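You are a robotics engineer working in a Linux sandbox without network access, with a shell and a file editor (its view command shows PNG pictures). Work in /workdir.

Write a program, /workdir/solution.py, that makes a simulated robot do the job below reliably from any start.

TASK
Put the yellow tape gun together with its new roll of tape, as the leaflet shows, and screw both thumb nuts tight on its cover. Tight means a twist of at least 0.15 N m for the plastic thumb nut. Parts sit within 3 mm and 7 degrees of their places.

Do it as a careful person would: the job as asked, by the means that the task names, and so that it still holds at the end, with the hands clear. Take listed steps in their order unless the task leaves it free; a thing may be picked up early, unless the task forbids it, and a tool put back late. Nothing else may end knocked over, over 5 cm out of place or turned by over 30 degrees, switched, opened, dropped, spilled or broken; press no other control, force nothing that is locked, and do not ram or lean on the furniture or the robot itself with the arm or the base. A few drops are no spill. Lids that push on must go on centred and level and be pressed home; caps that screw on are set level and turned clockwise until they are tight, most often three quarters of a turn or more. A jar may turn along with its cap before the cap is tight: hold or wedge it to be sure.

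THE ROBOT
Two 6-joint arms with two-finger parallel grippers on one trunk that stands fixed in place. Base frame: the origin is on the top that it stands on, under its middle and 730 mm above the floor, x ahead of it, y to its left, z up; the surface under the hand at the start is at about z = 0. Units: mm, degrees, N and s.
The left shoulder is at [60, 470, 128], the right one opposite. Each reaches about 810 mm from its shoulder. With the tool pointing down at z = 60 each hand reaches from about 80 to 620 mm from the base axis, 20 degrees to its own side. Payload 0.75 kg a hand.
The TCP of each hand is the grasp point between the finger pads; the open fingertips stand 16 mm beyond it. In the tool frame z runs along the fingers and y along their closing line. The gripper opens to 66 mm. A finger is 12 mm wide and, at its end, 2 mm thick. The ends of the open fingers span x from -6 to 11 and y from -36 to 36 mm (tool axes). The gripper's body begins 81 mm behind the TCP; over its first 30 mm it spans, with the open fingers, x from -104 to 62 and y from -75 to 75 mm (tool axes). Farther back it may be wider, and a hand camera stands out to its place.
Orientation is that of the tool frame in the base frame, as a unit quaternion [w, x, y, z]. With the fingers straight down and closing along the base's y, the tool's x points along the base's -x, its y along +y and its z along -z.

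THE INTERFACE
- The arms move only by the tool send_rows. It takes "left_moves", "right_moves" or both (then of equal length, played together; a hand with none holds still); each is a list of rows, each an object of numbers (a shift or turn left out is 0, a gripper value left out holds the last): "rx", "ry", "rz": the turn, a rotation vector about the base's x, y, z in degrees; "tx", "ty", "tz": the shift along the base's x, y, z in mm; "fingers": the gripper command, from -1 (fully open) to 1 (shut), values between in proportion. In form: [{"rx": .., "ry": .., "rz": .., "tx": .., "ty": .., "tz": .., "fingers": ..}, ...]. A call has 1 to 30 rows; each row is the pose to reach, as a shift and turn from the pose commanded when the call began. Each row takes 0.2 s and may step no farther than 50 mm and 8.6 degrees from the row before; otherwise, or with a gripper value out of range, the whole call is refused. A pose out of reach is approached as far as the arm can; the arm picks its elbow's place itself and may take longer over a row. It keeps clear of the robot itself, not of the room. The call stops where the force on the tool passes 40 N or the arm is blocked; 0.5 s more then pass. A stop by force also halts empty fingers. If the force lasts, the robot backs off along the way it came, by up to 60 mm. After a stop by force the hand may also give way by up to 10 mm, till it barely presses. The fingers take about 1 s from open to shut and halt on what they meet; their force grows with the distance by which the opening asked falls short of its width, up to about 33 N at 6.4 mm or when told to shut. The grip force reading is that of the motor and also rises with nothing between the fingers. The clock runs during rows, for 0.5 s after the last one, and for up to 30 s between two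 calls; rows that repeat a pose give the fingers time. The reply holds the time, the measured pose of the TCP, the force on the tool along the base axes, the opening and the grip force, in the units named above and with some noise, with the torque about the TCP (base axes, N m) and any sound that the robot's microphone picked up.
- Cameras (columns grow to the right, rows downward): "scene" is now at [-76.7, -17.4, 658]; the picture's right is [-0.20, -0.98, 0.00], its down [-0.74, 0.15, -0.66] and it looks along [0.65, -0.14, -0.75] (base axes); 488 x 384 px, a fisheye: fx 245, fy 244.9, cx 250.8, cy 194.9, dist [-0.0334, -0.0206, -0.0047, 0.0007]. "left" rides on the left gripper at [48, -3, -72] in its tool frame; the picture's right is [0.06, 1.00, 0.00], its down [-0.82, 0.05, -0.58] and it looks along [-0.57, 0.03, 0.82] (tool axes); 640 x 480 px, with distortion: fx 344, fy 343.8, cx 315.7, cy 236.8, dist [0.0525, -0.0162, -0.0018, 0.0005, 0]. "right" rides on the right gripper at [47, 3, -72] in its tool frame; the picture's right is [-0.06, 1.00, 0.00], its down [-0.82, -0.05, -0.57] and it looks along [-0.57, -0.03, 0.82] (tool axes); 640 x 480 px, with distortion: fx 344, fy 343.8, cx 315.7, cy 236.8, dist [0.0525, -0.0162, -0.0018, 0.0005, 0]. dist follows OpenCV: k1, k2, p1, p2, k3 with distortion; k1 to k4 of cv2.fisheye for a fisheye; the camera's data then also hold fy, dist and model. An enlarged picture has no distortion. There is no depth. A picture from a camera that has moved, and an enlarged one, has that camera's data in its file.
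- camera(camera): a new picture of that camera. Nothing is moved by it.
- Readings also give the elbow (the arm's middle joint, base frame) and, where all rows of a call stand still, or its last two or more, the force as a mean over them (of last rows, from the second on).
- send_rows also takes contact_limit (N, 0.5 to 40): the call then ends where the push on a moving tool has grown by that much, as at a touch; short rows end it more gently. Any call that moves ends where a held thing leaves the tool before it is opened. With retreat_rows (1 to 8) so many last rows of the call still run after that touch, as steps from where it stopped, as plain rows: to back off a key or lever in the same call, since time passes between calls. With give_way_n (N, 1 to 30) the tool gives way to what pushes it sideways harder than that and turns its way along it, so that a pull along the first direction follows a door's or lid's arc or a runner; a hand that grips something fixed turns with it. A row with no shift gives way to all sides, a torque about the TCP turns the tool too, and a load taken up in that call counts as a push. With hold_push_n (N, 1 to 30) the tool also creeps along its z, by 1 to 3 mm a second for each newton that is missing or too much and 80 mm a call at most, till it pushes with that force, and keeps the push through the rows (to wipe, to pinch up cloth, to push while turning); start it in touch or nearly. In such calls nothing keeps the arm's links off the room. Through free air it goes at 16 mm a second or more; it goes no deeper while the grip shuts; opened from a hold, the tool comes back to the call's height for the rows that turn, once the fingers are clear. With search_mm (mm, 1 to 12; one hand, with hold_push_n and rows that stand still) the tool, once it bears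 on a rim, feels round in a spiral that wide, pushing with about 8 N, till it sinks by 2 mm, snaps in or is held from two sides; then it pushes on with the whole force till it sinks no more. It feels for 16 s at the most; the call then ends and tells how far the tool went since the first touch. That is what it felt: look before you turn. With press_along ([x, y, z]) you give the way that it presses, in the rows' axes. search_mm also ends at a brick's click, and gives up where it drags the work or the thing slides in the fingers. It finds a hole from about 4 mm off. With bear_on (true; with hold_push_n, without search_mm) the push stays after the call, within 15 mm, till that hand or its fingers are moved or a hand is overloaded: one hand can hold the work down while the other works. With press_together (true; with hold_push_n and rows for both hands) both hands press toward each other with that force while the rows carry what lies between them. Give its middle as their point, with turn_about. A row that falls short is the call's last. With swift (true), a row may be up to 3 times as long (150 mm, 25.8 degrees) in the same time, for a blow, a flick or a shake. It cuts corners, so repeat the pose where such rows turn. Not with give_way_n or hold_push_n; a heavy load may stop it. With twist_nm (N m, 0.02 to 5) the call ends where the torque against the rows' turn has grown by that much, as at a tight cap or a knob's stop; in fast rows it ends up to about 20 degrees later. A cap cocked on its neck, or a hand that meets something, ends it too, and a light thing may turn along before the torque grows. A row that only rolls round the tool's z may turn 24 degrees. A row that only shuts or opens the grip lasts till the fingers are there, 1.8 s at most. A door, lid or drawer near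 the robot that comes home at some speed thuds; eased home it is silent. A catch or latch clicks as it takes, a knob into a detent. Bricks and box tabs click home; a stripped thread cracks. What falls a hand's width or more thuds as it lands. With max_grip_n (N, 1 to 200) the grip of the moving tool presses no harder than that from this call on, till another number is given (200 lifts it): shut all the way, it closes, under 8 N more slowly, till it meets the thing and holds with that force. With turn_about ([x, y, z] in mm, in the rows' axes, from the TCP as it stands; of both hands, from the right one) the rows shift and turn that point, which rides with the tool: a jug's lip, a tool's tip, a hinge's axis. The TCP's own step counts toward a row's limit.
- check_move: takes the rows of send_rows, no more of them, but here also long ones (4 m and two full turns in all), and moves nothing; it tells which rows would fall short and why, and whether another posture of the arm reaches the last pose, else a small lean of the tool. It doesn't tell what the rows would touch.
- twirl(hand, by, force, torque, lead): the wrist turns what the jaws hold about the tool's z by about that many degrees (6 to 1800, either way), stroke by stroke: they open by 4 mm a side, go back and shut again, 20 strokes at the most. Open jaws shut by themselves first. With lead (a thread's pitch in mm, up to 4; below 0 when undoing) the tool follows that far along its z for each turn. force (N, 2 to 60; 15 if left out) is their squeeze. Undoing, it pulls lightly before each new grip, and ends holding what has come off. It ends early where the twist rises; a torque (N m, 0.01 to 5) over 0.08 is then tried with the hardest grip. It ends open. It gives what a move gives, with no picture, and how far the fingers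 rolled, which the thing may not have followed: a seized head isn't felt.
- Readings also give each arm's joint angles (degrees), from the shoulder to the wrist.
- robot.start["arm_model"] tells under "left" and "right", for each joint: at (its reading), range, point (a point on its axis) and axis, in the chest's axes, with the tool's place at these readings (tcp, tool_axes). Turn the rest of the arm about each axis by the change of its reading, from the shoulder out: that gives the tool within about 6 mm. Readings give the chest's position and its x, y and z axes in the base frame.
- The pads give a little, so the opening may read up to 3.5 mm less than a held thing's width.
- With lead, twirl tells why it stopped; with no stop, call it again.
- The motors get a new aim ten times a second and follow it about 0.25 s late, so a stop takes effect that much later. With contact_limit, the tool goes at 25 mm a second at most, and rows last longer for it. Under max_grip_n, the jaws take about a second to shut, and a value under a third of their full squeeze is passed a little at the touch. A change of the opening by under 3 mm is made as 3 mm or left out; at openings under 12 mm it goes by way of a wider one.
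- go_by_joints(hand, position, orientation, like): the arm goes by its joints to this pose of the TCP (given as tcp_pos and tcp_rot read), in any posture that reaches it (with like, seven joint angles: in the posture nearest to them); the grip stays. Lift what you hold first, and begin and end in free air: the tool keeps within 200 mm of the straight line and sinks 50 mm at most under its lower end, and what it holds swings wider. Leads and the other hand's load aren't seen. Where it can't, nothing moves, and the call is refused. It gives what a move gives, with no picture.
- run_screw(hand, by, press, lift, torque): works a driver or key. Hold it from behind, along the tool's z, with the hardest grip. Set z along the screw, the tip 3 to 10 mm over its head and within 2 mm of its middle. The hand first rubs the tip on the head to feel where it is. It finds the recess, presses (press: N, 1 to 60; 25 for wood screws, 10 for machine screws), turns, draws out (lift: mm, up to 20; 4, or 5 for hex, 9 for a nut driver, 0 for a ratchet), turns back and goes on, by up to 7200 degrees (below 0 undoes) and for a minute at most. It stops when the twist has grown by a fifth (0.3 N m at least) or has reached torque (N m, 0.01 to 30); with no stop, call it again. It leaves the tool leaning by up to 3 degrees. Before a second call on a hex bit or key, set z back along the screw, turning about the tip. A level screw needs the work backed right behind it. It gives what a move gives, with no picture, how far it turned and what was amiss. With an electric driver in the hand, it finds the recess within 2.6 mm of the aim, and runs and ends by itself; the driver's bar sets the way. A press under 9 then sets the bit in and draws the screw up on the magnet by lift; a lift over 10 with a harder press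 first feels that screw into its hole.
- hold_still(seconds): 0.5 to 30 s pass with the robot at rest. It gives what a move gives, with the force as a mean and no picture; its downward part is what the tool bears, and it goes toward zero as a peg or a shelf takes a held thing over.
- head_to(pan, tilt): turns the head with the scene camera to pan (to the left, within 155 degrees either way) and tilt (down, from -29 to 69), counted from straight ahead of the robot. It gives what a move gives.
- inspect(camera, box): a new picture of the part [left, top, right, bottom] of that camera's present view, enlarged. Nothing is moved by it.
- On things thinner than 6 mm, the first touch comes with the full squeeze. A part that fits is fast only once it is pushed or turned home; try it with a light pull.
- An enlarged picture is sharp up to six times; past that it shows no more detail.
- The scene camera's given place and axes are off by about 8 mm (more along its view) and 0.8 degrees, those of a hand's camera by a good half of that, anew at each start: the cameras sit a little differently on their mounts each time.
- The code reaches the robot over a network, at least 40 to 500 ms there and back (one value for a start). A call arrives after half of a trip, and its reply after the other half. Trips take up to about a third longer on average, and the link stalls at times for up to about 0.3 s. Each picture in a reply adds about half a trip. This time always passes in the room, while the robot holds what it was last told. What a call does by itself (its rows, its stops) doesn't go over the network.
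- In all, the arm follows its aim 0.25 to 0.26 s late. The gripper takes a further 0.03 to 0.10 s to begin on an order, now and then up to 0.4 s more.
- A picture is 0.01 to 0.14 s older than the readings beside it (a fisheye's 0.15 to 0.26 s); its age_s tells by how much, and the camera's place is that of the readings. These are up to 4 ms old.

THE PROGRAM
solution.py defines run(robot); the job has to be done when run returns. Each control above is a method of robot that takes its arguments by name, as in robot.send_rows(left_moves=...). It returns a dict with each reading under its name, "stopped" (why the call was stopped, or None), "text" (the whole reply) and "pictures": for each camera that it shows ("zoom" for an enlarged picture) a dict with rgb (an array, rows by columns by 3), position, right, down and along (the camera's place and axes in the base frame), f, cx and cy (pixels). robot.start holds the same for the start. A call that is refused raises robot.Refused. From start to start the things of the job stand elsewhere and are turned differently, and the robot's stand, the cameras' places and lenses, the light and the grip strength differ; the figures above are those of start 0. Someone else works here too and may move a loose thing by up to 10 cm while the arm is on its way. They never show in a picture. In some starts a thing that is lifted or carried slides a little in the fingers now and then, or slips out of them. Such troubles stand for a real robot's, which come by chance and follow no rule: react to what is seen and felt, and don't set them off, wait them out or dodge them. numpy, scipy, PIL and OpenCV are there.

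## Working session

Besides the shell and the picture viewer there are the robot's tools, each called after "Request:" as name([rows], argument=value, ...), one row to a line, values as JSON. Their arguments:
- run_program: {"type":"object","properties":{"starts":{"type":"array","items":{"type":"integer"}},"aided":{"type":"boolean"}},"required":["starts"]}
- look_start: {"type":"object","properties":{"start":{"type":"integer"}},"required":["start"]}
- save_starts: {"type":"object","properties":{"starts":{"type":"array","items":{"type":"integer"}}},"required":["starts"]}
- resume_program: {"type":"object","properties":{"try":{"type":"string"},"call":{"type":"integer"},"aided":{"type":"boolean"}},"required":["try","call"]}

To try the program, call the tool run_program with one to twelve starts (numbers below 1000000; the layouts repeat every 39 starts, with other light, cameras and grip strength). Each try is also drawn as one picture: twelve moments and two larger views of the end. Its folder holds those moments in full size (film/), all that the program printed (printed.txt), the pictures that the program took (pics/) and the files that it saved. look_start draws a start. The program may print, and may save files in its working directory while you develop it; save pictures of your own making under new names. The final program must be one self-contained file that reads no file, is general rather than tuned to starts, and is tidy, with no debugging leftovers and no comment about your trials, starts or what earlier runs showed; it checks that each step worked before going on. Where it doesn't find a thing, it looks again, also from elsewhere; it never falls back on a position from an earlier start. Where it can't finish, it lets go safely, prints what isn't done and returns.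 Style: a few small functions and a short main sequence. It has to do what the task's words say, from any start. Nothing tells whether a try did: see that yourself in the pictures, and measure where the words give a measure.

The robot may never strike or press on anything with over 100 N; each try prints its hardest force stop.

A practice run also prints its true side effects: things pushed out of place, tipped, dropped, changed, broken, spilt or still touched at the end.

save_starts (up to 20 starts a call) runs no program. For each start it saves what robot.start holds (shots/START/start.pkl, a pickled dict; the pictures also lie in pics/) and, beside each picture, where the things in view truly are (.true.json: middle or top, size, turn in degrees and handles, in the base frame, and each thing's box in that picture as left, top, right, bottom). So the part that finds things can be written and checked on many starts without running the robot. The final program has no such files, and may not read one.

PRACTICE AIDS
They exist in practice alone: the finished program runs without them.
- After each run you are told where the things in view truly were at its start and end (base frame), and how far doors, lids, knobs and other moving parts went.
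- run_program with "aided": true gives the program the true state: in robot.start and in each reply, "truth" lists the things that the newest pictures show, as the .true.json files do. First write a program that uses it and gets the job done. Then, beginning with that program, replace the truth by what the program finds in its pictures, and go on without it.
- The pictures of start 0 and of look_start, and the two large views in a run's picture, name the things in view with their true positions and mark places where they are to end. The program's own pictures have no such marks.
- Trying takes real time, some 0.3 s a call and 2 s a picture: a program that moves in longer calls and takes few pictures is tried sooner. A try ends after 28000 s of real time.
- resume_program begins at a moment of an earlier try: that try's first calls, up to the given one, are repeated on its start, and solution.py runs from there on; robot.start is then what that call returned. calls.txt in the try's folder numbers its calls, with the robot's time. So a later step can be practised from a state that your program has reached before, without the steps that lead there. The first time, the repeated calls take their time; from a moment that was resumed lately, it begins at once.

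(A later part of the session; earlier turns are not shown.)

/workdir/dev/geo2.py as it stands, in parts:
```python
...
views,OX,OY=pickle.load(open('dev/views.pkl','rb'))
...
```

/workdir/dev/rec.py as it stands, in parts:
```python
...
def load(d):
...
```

```bash
cd /workdir; ls . dev src runs; cat src/10_base.py; cat dev/build.sh; cat solution.py
```

```text
.:
dev
pics
runs
shots
solution.py
src
start0

dev:
__pycache__
base.py
build.sh
cal1.pkl
cal1.py
cal2.py
cal3.py
cal4.py
fr1.py
fr2.py
fr3.py
fr4.py
geo1.py
geo2.py
geo3.py
geo4.py
m0.png
m1.png
mont.py
ortho.py
plot.py
rec.py
t1.py
truths.py
truths.txt
v.png
views.pkl
vis0.py

runs:
003_start9
004_start9
005_start9
006_start0
006_start1
006_start2
006_start4
007_start0
007_start3
007_start5
007_start9
008_start0
008_start3
008_start9
009_start9
010_start9

src:
10_base.py
"""Put the tape gun together as its leaflet shows.

The board's printed grid calibrates all three cameras and both arms. Every part is found by
fitting its edges in enlarged pictures, measured again in the fingers, and steered onto its pin.
Poses are 4x4 matrices in the board's frame, whose origin is on the table under the board's
middle; lengths are in mm and angles in degrees.
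"""
from dataclasses import dataclass
from itertools import product

import cv2
import numpy as np
from scipy.ndimage import gaussian_filter1d
from scipy.optimize import least_squares
from scipy.spatial.transform import Rotation


class Trouble(Exception):
    """A step did not work; it may be worth another try."""


# ---------------------------------------------------------------- geometry

X, Y, Z = np.eye(3)
DOWN = np.diag([-1.0, 1.0, -1.0, 1.0])


def shift(by):
    """The pose that shifts by a vector; like its fellows it also takes stacks."""
    by = np.asarray(by, float)
    pose = np.zeros(by.shape[:-1] + (4, 4)) + np.eye(4)
    pose[..., :3, 3] = by
    return pose


def turn(axis, angle=1.0):
    """The pose that turns about the origin by the rotation vector axis * angle."""
    vector = np.asarray(angle, float)[..., None] * axis
    pose = shift(0 * vector)
    matrix = Rotation.from_rotvec(vector.reshape(-1, 3), degrees=True).as_matrix()
    pose[..., :3, :3] = matrix.reshape(vector.shape + (3,))
    return pose


def nudge(pose, step):
    """The pose shifted by step[:3] and turned on the spot by step[3:]."""
    moved = turn(step[..., 3:]) @ pose
    moved[..., :3, 3] = pose[..., :3, 3] + step[..., :3]
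    return moved


def gap(start, goal):
    """The step that nudges start into goal."""
    rotation = Rotation.from_matrix(goal[..., :3, :3] @ np.swapaxes(start[..., :3, :3], -1, -2))
    return np.concatenate([goal[..., :3, 3] - start[..., :3, 3], rotation.as_rotvec(degrees=True)], -1)


def rotate(pose, vectors):
    return vectors @ np.swapaxes(pose[..., :3, :3], -1, -2)


def apply(pose, points):
    offset = pose[..., :3, 3]
    return rotate(pose, points) + (offset if np.ndim(points) == 1 else offset[..., None, :])


def inverse(pose):
    return np.linalg.inv(pose)


def length(vectors):
    return np.linalg.norm(vectors, axis=-1)


def unit(vectors):
    return vectors / (length(vectors)[..., None] + 1e-9)


def dot(a, b):
    return np.einsum("...i,...i->...", a, b)


def angle_between(a, b):
    return np.degrees(np.arccos(np.clip(dot(a, b), -1, 1)))


def heading(vector):
    return np.degrees(np.arctan2(vector[..., 1], vector[..., 0]))


def wrap(value, period=360.0):
    return (value + period / 2) % period - period / 2


def at_height(points, z):
    return np.c_[points, np.full(len(points), float(z))]


def along(corners, spacing):
    """Points spread along a chain of corners, and the chain's direction at each."""
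    points, directions = [], []
    for a, b in zip(corners[:-1], corners[1:]):
        count = max(1, round(length(b - a) / spacing))
        points += [a + (b - a) * (i + 0.5) / count for i in range(count)]
        directions += [unit(b - a)] * count
    return np.array(points), np.array(directions)


#!/bin/bash
cat /workdir/src/*.py > /workdir/dev/tg.py
import sys; sys.path.insert(0,'/workdir/dev')
import os; here=os.getcwd(); os.chdir('/workdir')
from cal2 import *; from rec import Rec
os.chdir(here)
def run(robot):
    robot=Rec(robot); r=robot.start; h='right'
    robot.send_rows(left_moves=rows_to(tcp(r,'left'),pose(DOWN,[300,400,200])))
    S={}
    def reset():
        robot.go_by_joints(hand=h,position=[350,-130,150],orientation=[0,0,1,0]); S['T']=pose(DOWN,[350,-130,150]); S['q']=ik(S['T'],-1)
    def step(tag,dq,n=1,rep=0):
        rows=[rows_to(S['T'],fk(S['q']+np.array(dq)*i/n,-1),500,50)[-1] for i in range(1,n+1)]
        S['q']=S['q']+dq; S['T']=fk(S['q'],-1)
        r=robot.send_rows(right_moves=rows+rows[-1:]*rep); robot.note(tag,q=S['q'],r={k:v for k,v in r.items() if k!='text'})
    u=np.array([1,2.,-2,1,1,1.])
    def loop(tag,dq,**kw):
        rows=[rows_to(S['T'],fk(S['q']+x,-1),500,50)[-1] for x in (-1.6*u,-1.6*u,dq,dq)]
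        S['q']=S['q']+dq; S['T']=fk(S['q'],-1)
        r=robot.send_rows(right_moves=rows,**kw); robot.note(tag,q=S['q'],r={k:v for k,v in r.items() if k!='text'})
    for a in (0,.01,.05,.2):
        reset()
        for i in range(14): loop(f'loop {a}',u*a*(-1)**i)
    for a in (.02,.04,.06):
        reset(); step('x',u*2)
        for i in range(40): step(f'ramp {a}',np.array([1,0,0,1.5,1.5,1])*a)
```

```bash
cd /workdir; cat dev/rec.py dev/base.py dev/vis0.py dev/cal2.py dev/mont.py dev/plot.py
```

```text
"""Development recorder: logs each call and its reply (without pixels)."""
import pickle, time
class Rec:
    def __init__(s, robot):
        s._r=robot; s.start=robot.start; s.Refused=robot.Refused; s.n=0; s._f=open('log.pkl','wb'); s._put('start',{},robot.start)
    def _put(s,name,kw,r):
        q={k:v for k,v in r.items() if k!='pictures'}
        q['pictures']={c:{k:v for k,v in p.items() if k!='rgb'} for c,p in r.get('pictures',{}).items()}
        pickle.dump((s.n,name,kw,q,time.time()),s._f); s._f.flush()
    def note(s,tag,**kw):
        pickle.dump((s.n,'note',tag,kw,time.time()),s._f); s._f.flush()
    def __getattr__(s,name):
        f=getattr(s._r,name)
        def g(**kw):
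            r=f(**kw); s.n+=1; s._put(name,kw,r); return r
        return g
def load(d):
    out=[]
    with open(d+'/log.pkl','rb') as f:
        while True:
            try: out.append(pickle.load(f))
            except Exception: break
    import glob
    files=sorted((f for f in glob.glob(d+'/pics/*.png') if not f.split('/')[-1].startswith('000_')),key=lambda f:int(f.split('/')[-1].split('_')[0]))
    want=[p for e in out if e[1] not in('start','note') for p in e[3]['pictures'].values()]
    files=files[max(0,len(files)-len(want)):] if len(files)>len(want)+1 else files
    for p,f in zip(want,files): p['file']=f
    return out
def pic(e):
    import cv2
    p=dict(next(iter(e[3]['pictures'].values()))); p['rgb']=cv2.imread(p['file'])[...,::-1].copy(); return p
import numpy as np, cv2
from scipy.spatial.transform import Rotation as Rot
DOWN=np.diag([-1.,1,-1])
def rz(a): return Rot.from_euler('z',a,degrees=True).as_matrix()
def rv(v): return Rot.from_rotvec(v,degrees=True).as_matrix()
def pose(R,p):
    T=np.eye(4);T[:3,:3]=R;T[:3,3]=p;return T
def tcp(r,h):
    return pose(Rot.from_quat(r[h+'_tcp_rot'],scalar_first=True).as_matrix(),r[h+'_tcp_pos'])
def fish(p,X):
    d=np.array(X,float)-p['position']
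    x,y,z=d@p['right'],d@p['down'],d@p['along']
    r=np.hypot(x,y); th=np.arctan2(r,z); k=p['dist']
    td=th*(1+k[0]*th**2+k[1]*th**4+k[2]*th**6+k[3]*th**8)
    return p['cx']+p['f']*td*x/r,p['cy']+p['fy']*td*y/r
def rows_to(A,B,step=35,turn=7):
    d=B[:3,3]-A[:3,3]; w=Rot.from_matrix(B[:3,:3]@A[:3,:3].T).as_rotvec(degrees=True)
    n=int(max(1,np.ceil(np.linalg.norm(d)/step),np.ceil(np.linalg.norm(w)/turn)))
    return [dict(zip(('tx','ty','tz','rx','ry','rz'),map(float,np.r_[d,w]*i/n))) for i in range(1,n+1)]
"""first version of grid localisation, for offline calibration"""
from base import *
from scipy.ndimage import gaussian_filter1d as gf
def camT(p): return pose(Rot.from_matrix(np.c_[p['right'],p['down'],p['along']]).as_matrix(),p['position'])
def inv(T): return np.linalg.inv(T)
def app(T,P): return P@T[:3,:3].T+T[:3,3]
def proj(p,T,P):
    C=(P-T[:3,3])@T[:3,:3]; z=np.maximum(C[...,2:],1e-3)
    return C[...,:2]/z*p['f']+[p['cx'],p['cy']]
def samp(im,uv):
    s=uv.shape[:-1]; uv=uv.reshape(s[0],-1,2).astype('f4')
    return cv2.remap(im,uv,None,cv2.INTER_LINEAR,borderMode=cv2.BORDER_REPLICATE).reshape(s+im.shape[2:])
def twist(x,c):
    R=Rot.from_rotvec(x[3:]).as_matrix(); return pose(R,c-R@c+x[:3])
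def gridpts():
    P=[];N=[]
    for i in range(-6,7):
        for j in range(-15,15):
            for f in (6,12.5,19): P.append([i*25,j*25+f,11]);N.append([1,0,0])
    for j in range(-15,16):
        for i in range(-6,6):
            for f in (6,12.5,19): P.append([i*25+f,j*25,11]);N.append([0,1,0])
    return np.array(P,float),np.array(N,float)
GP,GN=gridpts()
def measure(p,T,R,GP=GP):
    if 'L' not in p: p['L']=np.log(p['rgb'].astype('f4').mean(2)+12)
    uv=proj(p,T,GP); h,w=p['L'].shape
    k=np.flatnonzero((uv[:,0]>4)&(uv[:,0]<w-5)&(uv[:,1]>4)&(uv[:,1]<h-5))
    if len(k)<3: return k[:0],np.zeros(0),np.zeros(0)
    P,N=GP[k],GN[k]; A=N[:,[1,0,2]]
    s=np.arange(-R-2,R+2.01,.15); a=np.linspace(-3,3,7)
    prof=samp(p['L'],proj(p,T,P[:,None,None]+s[None,:,None,None]*N[:,None,None]+a[None,None,:,None]*A[:,None,None])).mean(2)
    g=gf(prof,2.,axis=1); m=10
    c=g[:,m:-m]; l=g[:,:-2*m]; r=g[:,2*m:]
    sc=c-(l+r)/2; ok=c-np.maximum(l,r)-.3*abs(l-r)
    ok[(sc<np.roll(sc,1,1))|(sc<np.roll(sc,-1,1))]=0; ok[:,[0,-1]]=0
    i=ok.argmax(1).clip(1,ok.shape[1]-2); n=np.arange(len(i))
    y0,y1,y2=sc[n,i-1],sc[n,i],sc[n,i+1]
    off=s[m:-m][i]+.15*.5*(y0-y2)/np.minimum(y0-2*y1+y2,-1e-9)
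    good=(ok[n,i]>.035)&(ok[n,i]<.45)
    px=np.linalg.norm(proj(p,T,P+N*.5)-proj(p,T,P-N*.5),axis=1)
    return k[good],off[good],px[good]
def solve(T,P,N,off,px,scale):
    o=T[:3,3]; rays=(P+N*off[:,None]-o)@T[:3,:3]
    for sc in scale:
        o=T[:3,3]; D=rays@T[:3,:3].T; X=o+D*((11-o[2])/D[:,2])[:,None]
        r=((X-P)*N).sum(1); g=N.copy(); g[:,2]=-(D*N).sum(1)/D[:,2]
        J=np.c_[g,np.cross(X-o,g)]; sig=np.hypot(.12,.2/px)
        w=1/(1+(r/sc)**2)**2/sig**2
        H=J.T@(J*w[:,None])+np.diag([1e-3]*3+[10]*3)
        T=twist(-np.linalg.solve(H,J.T@(w*r)),o)@T
    return T,r,H
def gridfit(ps,T,Rs=(9,4,1.5),GP=GP):
    for R in Rs:
        k,off,px=map(np.concatenate,zip(*[measure(p,T,R,GP) for p in ps]))
        T,r,H=solve(T,GP[k],GN[k],off,px,np.geomspace(R,.4,10))
    return T,k,r,H,px
def ortho(p,T,xs,ys,z):
    X=np.stack(np.broadcast_arrays(xs[:,None],ys[None],z),-1)
    return cv2.remap(p['rgb'],proj(p,T,X).astype('f4'),None,cv2.INTER_CUBIC)
def level(p,T):
    """rotation from line segments"""
    seg=cv2.createLineSegmentDetector().detect(cv2.equalizeHist(cv2.cvtColor(p['rgb'],cv2.COLOR_RGB2GRAY)))[0][:,0]
    ln=np.hypot(*(seg[:,:2]-seg[:,2:]).T); seg=seg[ln>15]; ln=ln[ln>15]
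    f=lambda u:np.c_[(u-[p['cx'],p['cy']])/p['f'],np.ones(len(u))]
    n=np.cross(f(seg[:,:2]),f(seg[:,2:])); n/=np.linalg.norm(n,axis=1)[:,None]
    g=np.arange(-8,8.1,1.); W=np.stack(np.meshgrid(g,g,g),-1).reshape(-1,3); Rs=rv(W)@T[:3,:3]
    e=np.minimum(abs(Rs[:,0]@n.T),abs(Rs[:,1]@n.T))
    sc=np.exp(-(e/.015)**2)@np.minimum(ln,50)
    return pose(Rs[sc.argmax()],T[:3,3])
import sys,pickle,time; sys.path.insert(0,'/workdir/dev')
from vis0 import *
from scipy.optimize import least_squares
np.set_printoptions(precision=2,suppress=True,linewidth=170)
out=pickle.load(open('dev/cal1.pkl','rb'))
if __name__=='__main__':
  for s in out:
    K=np.concatenate([d['k'] for d in out[s]['data']]);R=np.concatenate([d['r'] for d in out[s]['data']])
    if s not in (0,9): continue
    _,K,R=out[s]['scene']
    print(np.array([np.median(R[(GN[K,0]==1)&(GP[K,0]==i*25)]) for i in range(-6,7)]))
    print(np.array([np.median(R[(GN[K,1]==1)&(GP[K,1]==i*25)]) for i in range(-15,16)]))
def ry(a): return rv([0,a,0])
def rx(a): return rv([a,0,0])
L1,L2,L3=305.94,300.,199.7
def fk(q,side,full=False,dl=(0,0,0)):
    """q: six angles in the right arm's convention"""
    R=rz(q[0]); p=np.array([60,side*470,128.]); pts=[p,p]; ax=[R[:,2],R[:,1]]
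    R=R@ry(q[1]); p=p+R@np.array([60,0,300.])*(1+dl[0]/306); pts.append(p); ax.append(R[:,1])
    R=R@ry(q[2]-90); p=p+R[:,0]*(L2+dl[1]); pts+= [p,p,p]; ax.append(R[:,0])
    R=R@rx(q[3]); ax.append(R[:,1]); R=R@ry(q[4]); ax.append(R[:,0]); R=R@rx(q[5])@ry(90)
    T=pose(R,p+R[:,2]*(L3+dl[2]))
    return (T,np.array(pts),np.array(ax)) if full else T
def qread(r,h):
    q=np.array(r[h+'_joint angles'])[[0,1,3,4,5,6]]
    return q*([1,1,1,1,1,1] if h=='right' else [-1,1,1,-1,1,-1])
def diff(A,B): return np.r_[A[:3,3]-B[:3,3],Rot.from_matrix(A[:3,:3]@B[:3,:3].T).as_rotvec(degrees=True)]
def ik(T,side):
    w=T[:3,3]-L3*T[:3,2]-[60,side*470,128]; q0=np.degrees(np.arctan2(w[1],w[0])); r=np.hypot(w[0],w[1]); d=np.hypot(r,w[2])
    a=np.arccos(np.clip((L1**2+d*d-L2**2)/(2*L1*d),-1,1)); b=np.arccos(np.clip((L2**2+d*d-L1**2)/(2*L2*d),-1,1)); e=np.arctan2(w[2],r)
    q1=90-np.degrees(e+a)-np.degrees(np.arctan2(60,300)); q2=np.degrees(b-e)-q1+90
    M=(rz(q0)@ry(q1+q2-90)).T@T[:3,:3]@ry(-90)
    return np.r_[q0,q1,q2,Rot.from_matrix(M).as_euler('XYX',degrees=True)]
if __name__=='__main__':
  for s in out:
    for h,side in (('right',-1),('left',1)):
        D=[d for d in out[s]['data'] if d['h']==h]
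        E=np.array([diff(fk(qread(d['read'],h),side),tcp(d['read'],h)) for d in D]); print(s,h,'fk',E.mean(0),E.std(0))
        E=np.array([ik(tcp(d['read'],h),side)-qread(d['read'],h) for d in D]); print('   ik',E.mean(0),E.std(0))
        st=out[s]['start']; M=inv(tcp(st,h))@camT(st['pictures'][h]); print('   mount',M[:3,3],Rot.from_matrix(M[:3,:3]).as_rotvec(degrees=True),st['pictures'][h]['f'])
import sys
from PIL import Image, ImageDraw
def mont(files,out,cols=3,scale=1.0,crop=None):
    ims=[Image.open(f).convert('RGB') if isinstance(f,str) else Image.fromarray(f) for f in files]
    if crop: ims=[i.crop(crop) for i in ims]
    w=int(max(i.width for i in ims)*scale);h=int(max(i.height for i in ims)*scale)
    rows=(len(ims)+cols-1)//cols
    W=Image.new('RGB',(w*min(cols,len(ims)),h*rows))
    for k,i in enumerate(ims):
        i=i.resize((int(i.width*scale),int(i.height*scale)),Image.LANCZOS)
        if isinstance(files[k],str): ImageDraw.Draw(i).text((2,2),files[k].split('/')[-1][:-4],fill=(255,255,0))
        W.paste(i,(k%cols*w,k//cols*h))
    W.save(out)
if __name__=='__main__':
    mont(sys.argv[3:],'/workdir/dev/v.png',int(sys.argv[1]),float(sys.argv[2]))
import numpy as np, cv2
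COL=[(200,0,0),(0,0,220),(0,150,0),(0,150,200),(150,0,150),(0,0,0),(150,150,0),(120,120,120)]
def plot(series,title='',w=400,h=300,xl=None,yl=None,line=False):
    im=np.full((h,w,3),255,'u1'); X=np.concatenate([s[0] for s in series]); Y=np.concatenate([s[1] for s in series])
    xl=xl or (X.min(),X.max()+1e-9); yl=yl or (Y.min(),Y.max()+1e-9)
    f=lambda x,y:(int(30+(x-xl[0])/(xl[1]-xl[0])*(w-40)),int(h-20-(y-yl[0])/(yl[1]-yl[0])*(h-35)))
    for ax,l in ((0,xl),(1,yl)):
        st=10**np.floor(np.log10((l[1]-l[0])/4)); st*=[1,2,5,10][np.searchsorted([1.5,3.2,7],(l[1]-l[0])/4/st)]
        for t in np.arange(np.ceil(l[0]/st),l[1]/st+1e-9)*st:
            a,b=(f(t,yl[0]),f(t,yl[1])) if ax==0 else (f(xl[0],t),f(xl[1],t))
            cv2.line(im,a,b,(160,)*3 if abs(t)<1e-9 else (225,)*3); cv2.putText(im,f'{t:g}',(a[0]-8,h-5) if ax==0 else (0,a[1]+4),0,.35,(0,0,0))
    for k,(x,y) in enumerate(series):
        P=[f(a,b) for a,b in zip(x,y)]
        for p in P: cv2.circle(im,p,2,COL[k%8],-1)
        if line and P: cv2.polylines(im,[np.array(P)],False,COL[k%8])
    cv2.putText(im,title,(35,11),0,.4,(0,0,0)); return im
def sheet(ims,cols,out='/workdir/dev/v.png'):
    ims=list(ims)
    while len(ims)%cols: ims.append(np.zeros_like(ims[0]))
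    cv2.imwrite(out,np.vstack([np.hstack(ims[i:i+cols]) for i in range(0,len(ims),cols)]))
```

View /workdir/start0/pics/000_scene.png

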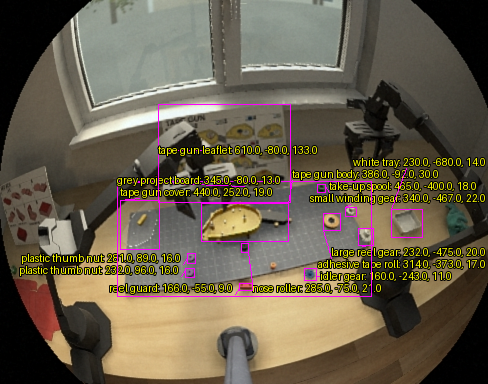

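```bash
cd /workdir; head -c 3500 dev/truths.txt; echo; cat dev/geo2.py | head -60; cat dev/cal3.py | head -50; python3 -c "
import pickle
v,OX,OY=pickle.load(open('dev/views.pkl','rb'))
print(type(v),len(v)); print(v[0].keys() if isinstance(v,list) else v.keys())"; ls shots/0 shots/0/pics
```

```text
large reel gear 39
   0 [232.0, -475.0, 20.0] [60.0, 59.0, 21.0] -119.0 20 [-4.0, 44.0] 
   1 [265.0, -463.0, 22.0] [60.0, 59.0, 21.0] 33.0 0 [11.0, 32.0] 
   2 [227.0, -399.0, 22.0] [60.0, 59.0, 21.0] 122.0 0 [11.0, 32.0] 
   3 [271.0, -408.0, 22.0] [60.0, 59.0, 21.0] 86.0 0 [11.0, 32.0] 
   4 [161.0, -240.0, 16.0] [60.0, 59.0, 21.0] 107.0 11 [-1.0, 33.0] 
   5 [258.0, -134.0, 22.0] [60.0, 59.0, 21.0] -43.0 0 [11.0, 32.0] 
   6 [169.0, -317.0, 17.0] [60.0, 59.0, 21.0] -121.0 13 [-3.0, 36.0] 
   7 [245.0, -351.0, 22.0] [60.0, 59.0, 21.0] 109.0 0 [11.0, 32.0] 
   8 [212.0, -107.0, 22.0] [60.0, 59.0, 21.0] -177.0 0 [11.0, 32.0] 
   9 [265.0, -155.0, 22.0] [60.0, 59.0, 21.0] -90.0 0 [11.0, 32.0] 
   10 [195.0, -259.0, 22.0] [60.0, 59.0, 21.0] 175.0 0 [11.0, 32.0] 
   11 [244.0, -479.0, 19.0] [60.0, 59.0, 21.0] 24.0 18 [-3.0, 41.0] 
   12 [210.0, -463.0, 22.0] [60.0, 59.0, 21.0] 51.0 0 [11.0, 32.0] 
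   13 [285.0, -479.0, 19.0] [60.0, 59.0, 21.0] 101.0 18 [-1.0, 40.0] 
   14 [168.0, -307.0, 17.0] [60.0, 59.0, 21.0] 88.0 13 [0.0, 34.0] 
   15 [240.0, -358.0, 22.0] [60.0, 59.0, 21.0] -15.0 0 [11.0, 32.0] 
   16 [161.0, -224.0, 16.0] [60.0, 59.0, 21.0] -55.0 11 [-2.0, 34.0] 
   17 [230.0, -445.0, 22.0] [60.0, 59.0, 21.0] 123.0 0 [11.0, 32.0] 
   18 [287.0, -474.0, 21.0] [60.0, 59.0, 21.0] 20.0 22 [-3.0, 45.0] 
   19 [259.0, -209.0, 22.0] [60.0, 59.0, 21.0] -21.0 0 [11.0, 32.0] 
   20 [152.0, -271.0, 11.0] [60.0, 59.0, 21.0] 20.0 0 [0.0, 21.0] 
   21 [281.0, -425.0, 22.0] [60.0, 59.0, 21.0] 25.0 0 [11.0, 32.0] 
   22 [213.0, -512.0, 22.0] [60.0, 59.0, 21.0] -98.0 0 [11.0, 32.0] 
   23 [156.0, -305.0, 11.0] [60.0, 59.0, 21.0] -129.0 0 [0.0, 21.0] 
   24 [222.0, -467.0, 22.0] [60.0, 59.0, 21.0] 45.0 0 [11.0, 32.0] 
   25 [167.0, -243.0, 17.0] [60.0, 59.0, 21.0] -176.0 13 [0.0, 34.0] 
   26 [168.0, -364.0, 17.0] [60.0, 59.0, 21.0] -105.0 13 [-1.0, 35.0] 
   27 [245.0, -357.0, 22.0] [60.0, 59.0, 21.0] 114.0 0 [11.0, 32.0] 
   28 [225.0, -478.0, 19.0] [60.0, 59.0, 21.0] -40.0 18 [-4.0, 42.0] 
   29 [255.0, -326.0, 22.0] [60.0, 59.0, 21.0] -60.0 0 [11.0, 32.0] 
   30 [253.0, -406.0, 22.0] [60.0, 59.0, 21.0] -163.0 0 [11.0, 32.0] 
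   31 [291.0, -544.0, 22.0] [60.0, 59.0, 21.0] -137.0 0 [11.0, 32.0] 
   32 [217.0, -348.0, 22.0] [60.0, 59.0, 21.0] -176.0 0 [11.0, 32.0] 
   33 [184.0, -340.0, 20.0] [60.0, 59.0, 21.0] -130.0 20 [-4.0, 44.0] 
   34 [254.0, -351.0, 22.0] [60.0, 59.0, 21.0] 37.0 0 [11.0, 32.0] 
   35 [255.0, -355.0, 22.0] [60.0, 59.0, 21.0] 89.0 0 [11.0, 32.0] 
   36 [199.0, -414.0, 22.0] [60.0, 59.0, 21.0] -156.0 0 [11.0, 32.0] 
   37 [281.0, -126.0, 22.0] [60.0, 59.0, 21.0] -3.0 0 [11.0, 32.0] 
   38 [147.0, -252.0, 11.0] [60.0, 59.0, 21.0] -1.0 0 [0.0, 21.0] 
idler gear 39
   0 [160.0, -243.0, 11.0] [34.0, 34.0, 21.0] -3.0 0 [0.0, 21.0] 
   1 [171.0, -320.0, 16.0] [34.0, 34.0, 21.0] 28.0 19 [-2.0, 33.0] 
   2 [290.0, -222.0, 22.0] [34.0, 34.0, 21.0] -180.0 0 [11.0, 32.0] 
   3 [237.0, -33.0, 22.0] [34.0, 34.0, 21.0] -32.0 0 [11.0, 32.0] 
   4 [182.0, -326.0, 18.0] [34.0, 34.0, 21.0] 132.0 34 [-4.0, 40.0] 
   5 [151.0, -248.0, 11.0] [34.0, 34.0, 21.0] -164.0 0 [0.0, 21.0] 
   6 [291.0, -437.0, 22.0] [34.0, 34.0, 21.0] 115.0 0 [11.0, 32.0] 
   7 [199.0, -242.0, 22.0] [34.0, 34.0, 21.0] -107.0 0 [11.0, 32.0] 
   8 [233.0, -225.0, 22.0] [34.0, 34.0, 21.0] -74.0 0 [11.0, 32.0] 
   9 [198.0, -70.0, 22.0] [34.0, 34.0, 21.0] 16.0 0 [11.0, 32.0] 
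   10 [227.0, -355.0, 22.0] [34.0, 34.0, 21.0] -47.0 0 [11.0, 32.0] 
   11 [191.0, -290.0, 22.0] [34.0,
from cal2 import *
from scipy.ndimage import gaussian_filter1d as gf
views,OX,OY=pickle.load(open('dev/views.pkl','rb'))
def edge(im,uv,n,R,sign=None):
    s=np.arange(-R-3,R+3.01,.5); t=n[:,::-1]*[1,-1]
    pr=samp(im,uv[:,None,None]+s[None,:,None,None]*n[:,None,None]+np.array([-1,0,1.])[None,None,:,None]*t[:,None,None]).mean(2)
    g=np.linalg.norm(gf(pr,2,axis=1,order=1),axis=2)[:,6:-6]*2; s=s[6:-6]
    i=g.argmax(1); ok=(i>0)&(i<len(s)-1); i=i.clip(1,len(s)-2); k=np.arange(len(i)); a,b,c=g[k,i-1],g[k,i],g[k,i+1]
    return uv+n*(s[i]+.25*(a-c)/np.minimum(a-2*b+c,-1e-9))[:,None],ok&(b>4)&(uv[:,0]>5)&(uv[:,0]<im.shape[1]-6)&(uv[:,1]>5)&(uv[:,1]<im.shape[0]-6),b
def meas(v,T,P,t,R):
    uv=proj(v,T,P); d=proj(v,T,P+t*.1)-uv; n=d[:,::-1]*[1,-1]/np.linalg.norm(d,axis=1)[:,None]
    q,ok,b=edge(v['rgb'].astype('f4'),uv,n,R); return q,n,ok
if __name__=='__main__':
    V=[dict(v,rgb=cv2.imread(v['file'])[...,::-1].copy()) for s in views for v in views[s] if v['n']>100 and np.hypot(*(v['T'][:2,3]-[40,30]))<170]
    px=[(118,1066),(289,1100),(653,1088),(693,1077),(729,1057),(760,1032),(791,999),(813,944),(820,885),(815,843),(804,803),(784,765),(758,733),(726,706),(612,633),(594,624),(573,619),(553,618),(532,622),(277,704),(253,716),(233,735),(64,950)]
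    C=np.array([(112-(y-576)*.25,138-x*.25) for x,y in px])
    def model(x):
        C=x[:-2].reshape(-1,2); d=np.diff(C,axis=0); d/=np.linalg.norm(d,axis=1)[:,None]
        P=np.concatenate([C[i]+np.outer(fr[i],C[i+1]-C[i]) for i in range(len(d))]); t=np.repeat(d,[len(f) for f in fr],0)
        P=np.r_[P,P+t[:,::-1]*[-1,1]*x[-1]]; t=np.r_[t,t]
        return np.c_[P,np.full(len(P),x[-2])],np.c_[t,0*t[:,0]]
    fr=[np.linspace(.12,.88,max(4,int(np.linalg.norm(d)/3))) for d in np.diff(C,axis=0)]
    x=x0=np.r_[C.ravel(),37,3]
    for R in (3,2):
        M=[meas(v,v['T'],*model(x),R) for v in V]
        def res(x):
            P=model(x)[0]
            return np.concatenate([((proj(v,v['T'],P)-q)*n).sum(1)[ok] for v,(q,n,ok) in zip(V,M)]+[(x-x0)*.5])
        o=least_squares(res,x,loss='cauchy',f_scale=.3,max_nfev=12); x=o.x; print(1.48*np.median(abs(o.fun)))
    print(np.round(x[:-2].reshape(-1,2),2).tolist(),x[-2:])
from cal2 import *
def grav(q,side):
    T,pts,ax=fk(q,side,True)
    coms=[((pts[1]+pts[2])/2,.8,1),((pts[2]+pts[3])/2,.75,2),(pts[3]+T[:3,2]*70,.6,4),(pts[3]+T[:3,2]*80-T[:3,0]*60,.1,5)]
    tau=np.zeros(6)
    for c,m,j in coms:
        tau[:j+1]+=(np.cross(c-pts[:j+1],[0,0,-9.81e-3*m])*ax[:j+1]).sum(1)
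    return tau
if __name__=='__main__':
 for s in out:
  for h,side in (('right',-1),('left',1)):
    D=[d for d in out[s]['data'] if d['h']==h]; B=out[s]['B']
    st=out[s]['start']; M=inv(tcp(st,h))@camT(st['pictures'][h])
    Q=np.array([ik(B@d['T0']@inv(M),side) for d in D]); G=np.array([grav(q,side) for q in Q])
    C=np.array([ik(d['cmd'],side) for d in D]); S=np.tanh((C-Q-np.median(C-Q,0))/.03)
    Tt=[B@d['T'] for d in D]
    def res(x,raw=False):
        E=[]
        for q,g,sg,T in zip(Q,G,S,Tt):
            A=twist(np.r_[x[18:21],np.radians(x[21:24])],np.array([60,side*470,0]))@fk(q+x[:6]+x[6:12]*g+x[24:30]*sg+x[30:36]*(q-Q.mean(0))/100,side,dl=x[36:39])@twist(np.r_[x[12:15],np.radians(x[15:18])],M[:3,3])@M
            e=diff(T,A); e[:2]=(e[:2]+12.5)%25-12.5; E.append(e)
        E=np.array(E)
        if raw: return E
        return np.r_[(E/sg0).ravel(),x/pr]
    x=np.zeros(39)
    print('==',s,h)
    for name,pr,sg0 in (('pre',[3]*6+[1e-4]*6+[3]*3+[.4]*3+[1e-4]*21,[50]*3+[.2]*3),
                    ('off+mount',[3]*6+[1e-4]*6+[3]*3+[.4]*3+[1e-4]*21,[1]*3+[.2]*3),
                    ('+flex',[3]*6+[1]*6+[3]*3+[.4]*3+[1e-4]*21,[.3]*3+[.1]*3),
                    ('+lash',[3]*6+[1]*6+[3]*3+[.4]*3+[1e-4]*6+[1]*6+[1e-4]*9,[.3]*3+[.1]*3),
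                    ('+gain',[3]*6+[1]*6+[3]*3+[.4]*3+[1e-4]*6+[1]*6+[1]*6+[1e-4]*3,[.3]*3+[.1]*3),
                    ('+base',[3]*6+[1]*6+[3]*3+[.4]*3+[3]*3+[.5]*3+[1]*6+[1]*6+[2]*3,[.3]*3+[.1]*3)):
        x=least_squares(res,x,loss='cauchy',f_scale=2,x_scale=pr,max_nfev=8).x; E=res(x,True)
        if name!='pre': print(name,1.48*np.median(abs(E),0))
        if name in('+lash','+base'): print('   off',x[:6],'flex',x[6:12],'mount',x[12:18],'\n   lash',x[24:30],*(('base',x[18:24],'gain',x[30:36],'len',x[36:]) if name=='+base' else ()))
  if s==3: break
<class 'dict'> 4
dict_keys([0, 3, 9, 5])
shots/0:
pics
start.pkl

shots/0/pics:
000_left.json
000_left.png
000_left.true.json
000_right.json
000_right.png
000_right.true.json
000_scene.json
000_scene.png
000_scene.true.json
```

```bash
cd /workdir; cat > dev/lay.py <<'E'
import sys,re
def layouts():
    L={}
    for l in open('/workdir/dev/truths.txt'):
        if not l.startswith(' '): name=l.rsplit(' ',1)[0]; continue
        v=[float(x) for x in re.findall(r'-?\d+\.?\d*',l)]
        L.setdefault(int(v[0]),{})[name]=dict(c=v[1:4],yaw=v[7],tilt=v[8])
    return L
if __name__=='__main__':
    L=layouts()
    for s in sys.argv[1:]:
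        print(s,'; '.join(f"{k} {[int(x) for x in v['c']]} {v['yaw']:.0f} t{v['tilt']:.0f}" for k,v in L[int(s)%39].items()))
E
python3 dev/lay.py 9 8 3 37; cat dev/cal1.py; python3 - <<'E'
import pickle
v,OX,OY=pickle.load(open('dev/views.pkl','rb'))
print(v[9][0].keys()); 
import json
print(open('shots/9/pics/000_scene.true.json').read()[:1500])
E
```

```text
9 large reel gear [265, -155, 22] -90 t0; idler gear [198, -70, 22] 16 t0; small winding gear [377, -436, 22] -16 t0; adhesive tape roll [455, -515, 17] -40 t0; take-up spool [448, -397, 18] 76 t0; nose roller [152, -225, 10] 27 t0; reel guard [160, 135, 9] 134 t0; tape gun cover [407, 156, 19] 83 t0; plastic thumb nut [270, 235, 16] -132 t0; grey project board [345, -130, 13] -90 t0; tape gun body [386, -142, 30] -90 t0; wooden stamp [290, 620, 11] -82 t0; box leaflet [518, 780, 133] -90 t0
8 large reel gear [212, -107, 22] -177 t0; idler gear [233, -225, 22] -74 t0; small winding gear [409, -354, 22] 106 t0; adhesive tape roll [507, -446, 15] -20 t20; take-up spool [490, -340, 18] -14 t0; nose roller [207, 197, 21] 68 t0; reel guard [201, -32, 20] -34 t0; tape gun cover [391, 190, 19] -90 t0; plastic thumb nut [273, 43, 16] 173 t0; grey project board [345, -80, 13] -90 t0; tape gun body [386, -92, 30] -90 t0; tape gun leaflet [617, -96, 133] -90 t0
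3 large reel gear [271, -408, 22] 86 t0; idler gear [237, -33, 22] -32 t0; small winding gear [345, -265, 22] -90 t0; adhesive tape roll [369, -401, 17] -118 t0; take-up spool [453, -356, 18] 119 t0; nose roller [242, -178, 21] 108 t0; reel guard [159, -134, 9] -95 t0; tape gun cover [340, 286, 19] 154 t0; plastic thumb nut [266, 90, 16] -104 t0; grey project board [345, -30, 13] -90 t0; tape gun body [386, -42, 30] -90 t0; tape gun leaflet [610, -30, 133] -90 t0; white tray [230, -630, 14] -90 t0; guide roller [262, -343, 21] -2 t0
37 large reel gear [281, -126, 22] -3 t0; idler gear [208, -251, 22] -100 t0; small winding gear [326, -476, 20] -162 t33; adhesive tape roll [370, -393, 17] 57 t0; take-up spool [489, -346, 18] 60 t0; nose roller [200, -441, 21] -90 t0; reel guard [162, 125, 7] -136 t90; tape gun cover [412, 262, 19] -114 t0; plastic thumb nut [275, 221, 16] -37 t0; grey project board [345, -80, 13] -90 t0; tape gun body [386, -92, 30] -90 t0; tape gun leaflet [610, -80, 133] -90 t0
import sys,pickle,time; sys.path.insert(0,'/workdir/dev')
from vis0 import *; from rec import load,pic
np.set_printoptions(precision=2,suppress=True,linewidth=170)
out={}
for s,by in ((0,-80),(3,-30),(9,-130),(5,-30)):
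    L=load(f'runs/007_start{s}'); B=pose(np.eye(3),[345,by,0]); sec=None; mos=[]; data=[]
    for i,e in enumerate(L):
        if e[1]=='note':
            if e[2]=='cmd': cmd=e[3]['T']
            else: sec=e[2]
        elif e[1]=='inspect' and sec=='mosaic': mos.append(pic(e))
        elif e[1]=='inspect' and sec=='poses':
            p=pic(e); T0=inv(B)@camT(p); h=e[2]['camera']
            T1=level(p,T0); best=None
            for dz in (0,-8,8):
                T,k,r,H,px=gridfit([p],pose(np.eye(3),[0,0,dz])@T1,(11,5,1.5))
                n=(abs(r)<.4).sum()
                if best is None or n>best[0]: best=(n,T,k,r,H)
                if n>.75*len(r): break
            n,T,k,r,H=best
            if s==0 and len(data)%4==0: print(h,n,len(r),np.std(r[abs(r)<.6]).round(3),T[:3,3]-T0[:3,3],Rot.from_matrix(T[:3,:3]@T0[:3,:3].T).as_rotvec(degrees=True),np.sqrt(np.diag(inv(H)))[:3])
            q={a:b for a,b in p.items() if a not in('rgb','L')}
            before=[x for x in L[:i] if x[1]=='send_rows'][-1][3]
            data.append(dict(h=h,p=q,T=T,T0=T0,n=n,k=k,r=r,H=H,read=L[i+1][3],before=before,cmd=cmd))
    T0=inv(B)@camT(mos[0]); T,k,r,H,px=gridfit(mos,T0,(12,8,4,1.5))
    print('scene',s,(abs(r)<.4).sum(),len(r),np.std(r[abs(r)<.6]),T[:3,3]-T0[:3,3],Rot.from_matrix(T[:3,:3]@T0[:3,:3].T).as_rotvec(degrees=True))
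    out[s]=dict(B=B,data=data,scene=(T,k,r),model=L[0][3]['arm_model'],start=L[0][3])
pickle.dump(out,open('dev/cal1.pkl','wb'))
dict_keys(['position', 'right', 'down', 'along', 'f', 'cx', 'cy', 'age_s', 'file', 'T', 'h', 'opening', 'M', 'Mfit', 'n'])
{"time_s": 0.0, "things": [{"name": "large reel gear", "centre": [265.0, -155.0, 22.0], "size": [60.0, 59.0, 21.0], "yaw": -90.0, "tilt": 0, "foot_top_z": [11.0, 32.0], "box": [292, 161, 311, 179]}, {"name": "idler gear", "centre": [198.0, -70.0, 22.0], "size": [34.0, 34.0, 21.0], "yaw": 16.0, "tilt": 0, "foot_top_z": [11.0, 32.0], "box": [268, 184, 280, 195]}, {"name": "small winding gear", "centre": [377.0, -436.0, 22.0], "size": [40.0, 39.0, 21.0], "yaw": -16.0, "tilt": 0, "foot_top_z": [11.0, 32.0], "box": [368, 139, 379, 149]}, {"name": "adhesive tape roll", "centre": [455.0, -515.0, 17.0], "size": [54.0, 54.0, 13.0], "yaw": -40.0, "tilt": 0, "foot_top_z": [11.0, 24.0], "box": [377, 122, 392, 136]}, {"name": "take-up spool", "centre": [448.0, -397.0, 18.0], "size": [29.0, 29.0, 14.0], "yaw": 76.0, "tilt": 0, "foot_top_z": [11.0, 25.0], "box": [355, 122, 364, 131]}, {"name": "nose roller", "centre": [152.0, -225.0, 10.0], "size": [21.0, 21.0, 19.0], "yaw": 27.0, "tilt": 0, "foot_top_z": [0.0, 19.0], "box": [324, 200, 332, 210]}, {"name": "reel guard", "centre": [160.0, 135.0, 9.0], "size": [36.0, 14.0, 18.0], "yaw": 134.0, "tilt": 0, "foot_top_z": [0.0, 18.0], "box": [195, 198, 208, 210]}, {"name": "tape gun cover", "centre": [407.0, 156.0, 19.0], "size": [195.0, 120.0, 16.0], "yaw": 83.0, "tilt": 0, "foot_top_z": [11.0, 27.0], "box": [174, 118, 232, 148]}, {"name": "plastic thumb nut", "centre": [250.0, -28.0, 16.0], "size": [24.0, 24.0, 10.0], "yaw": -102.0, "tilt": 0, 
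```

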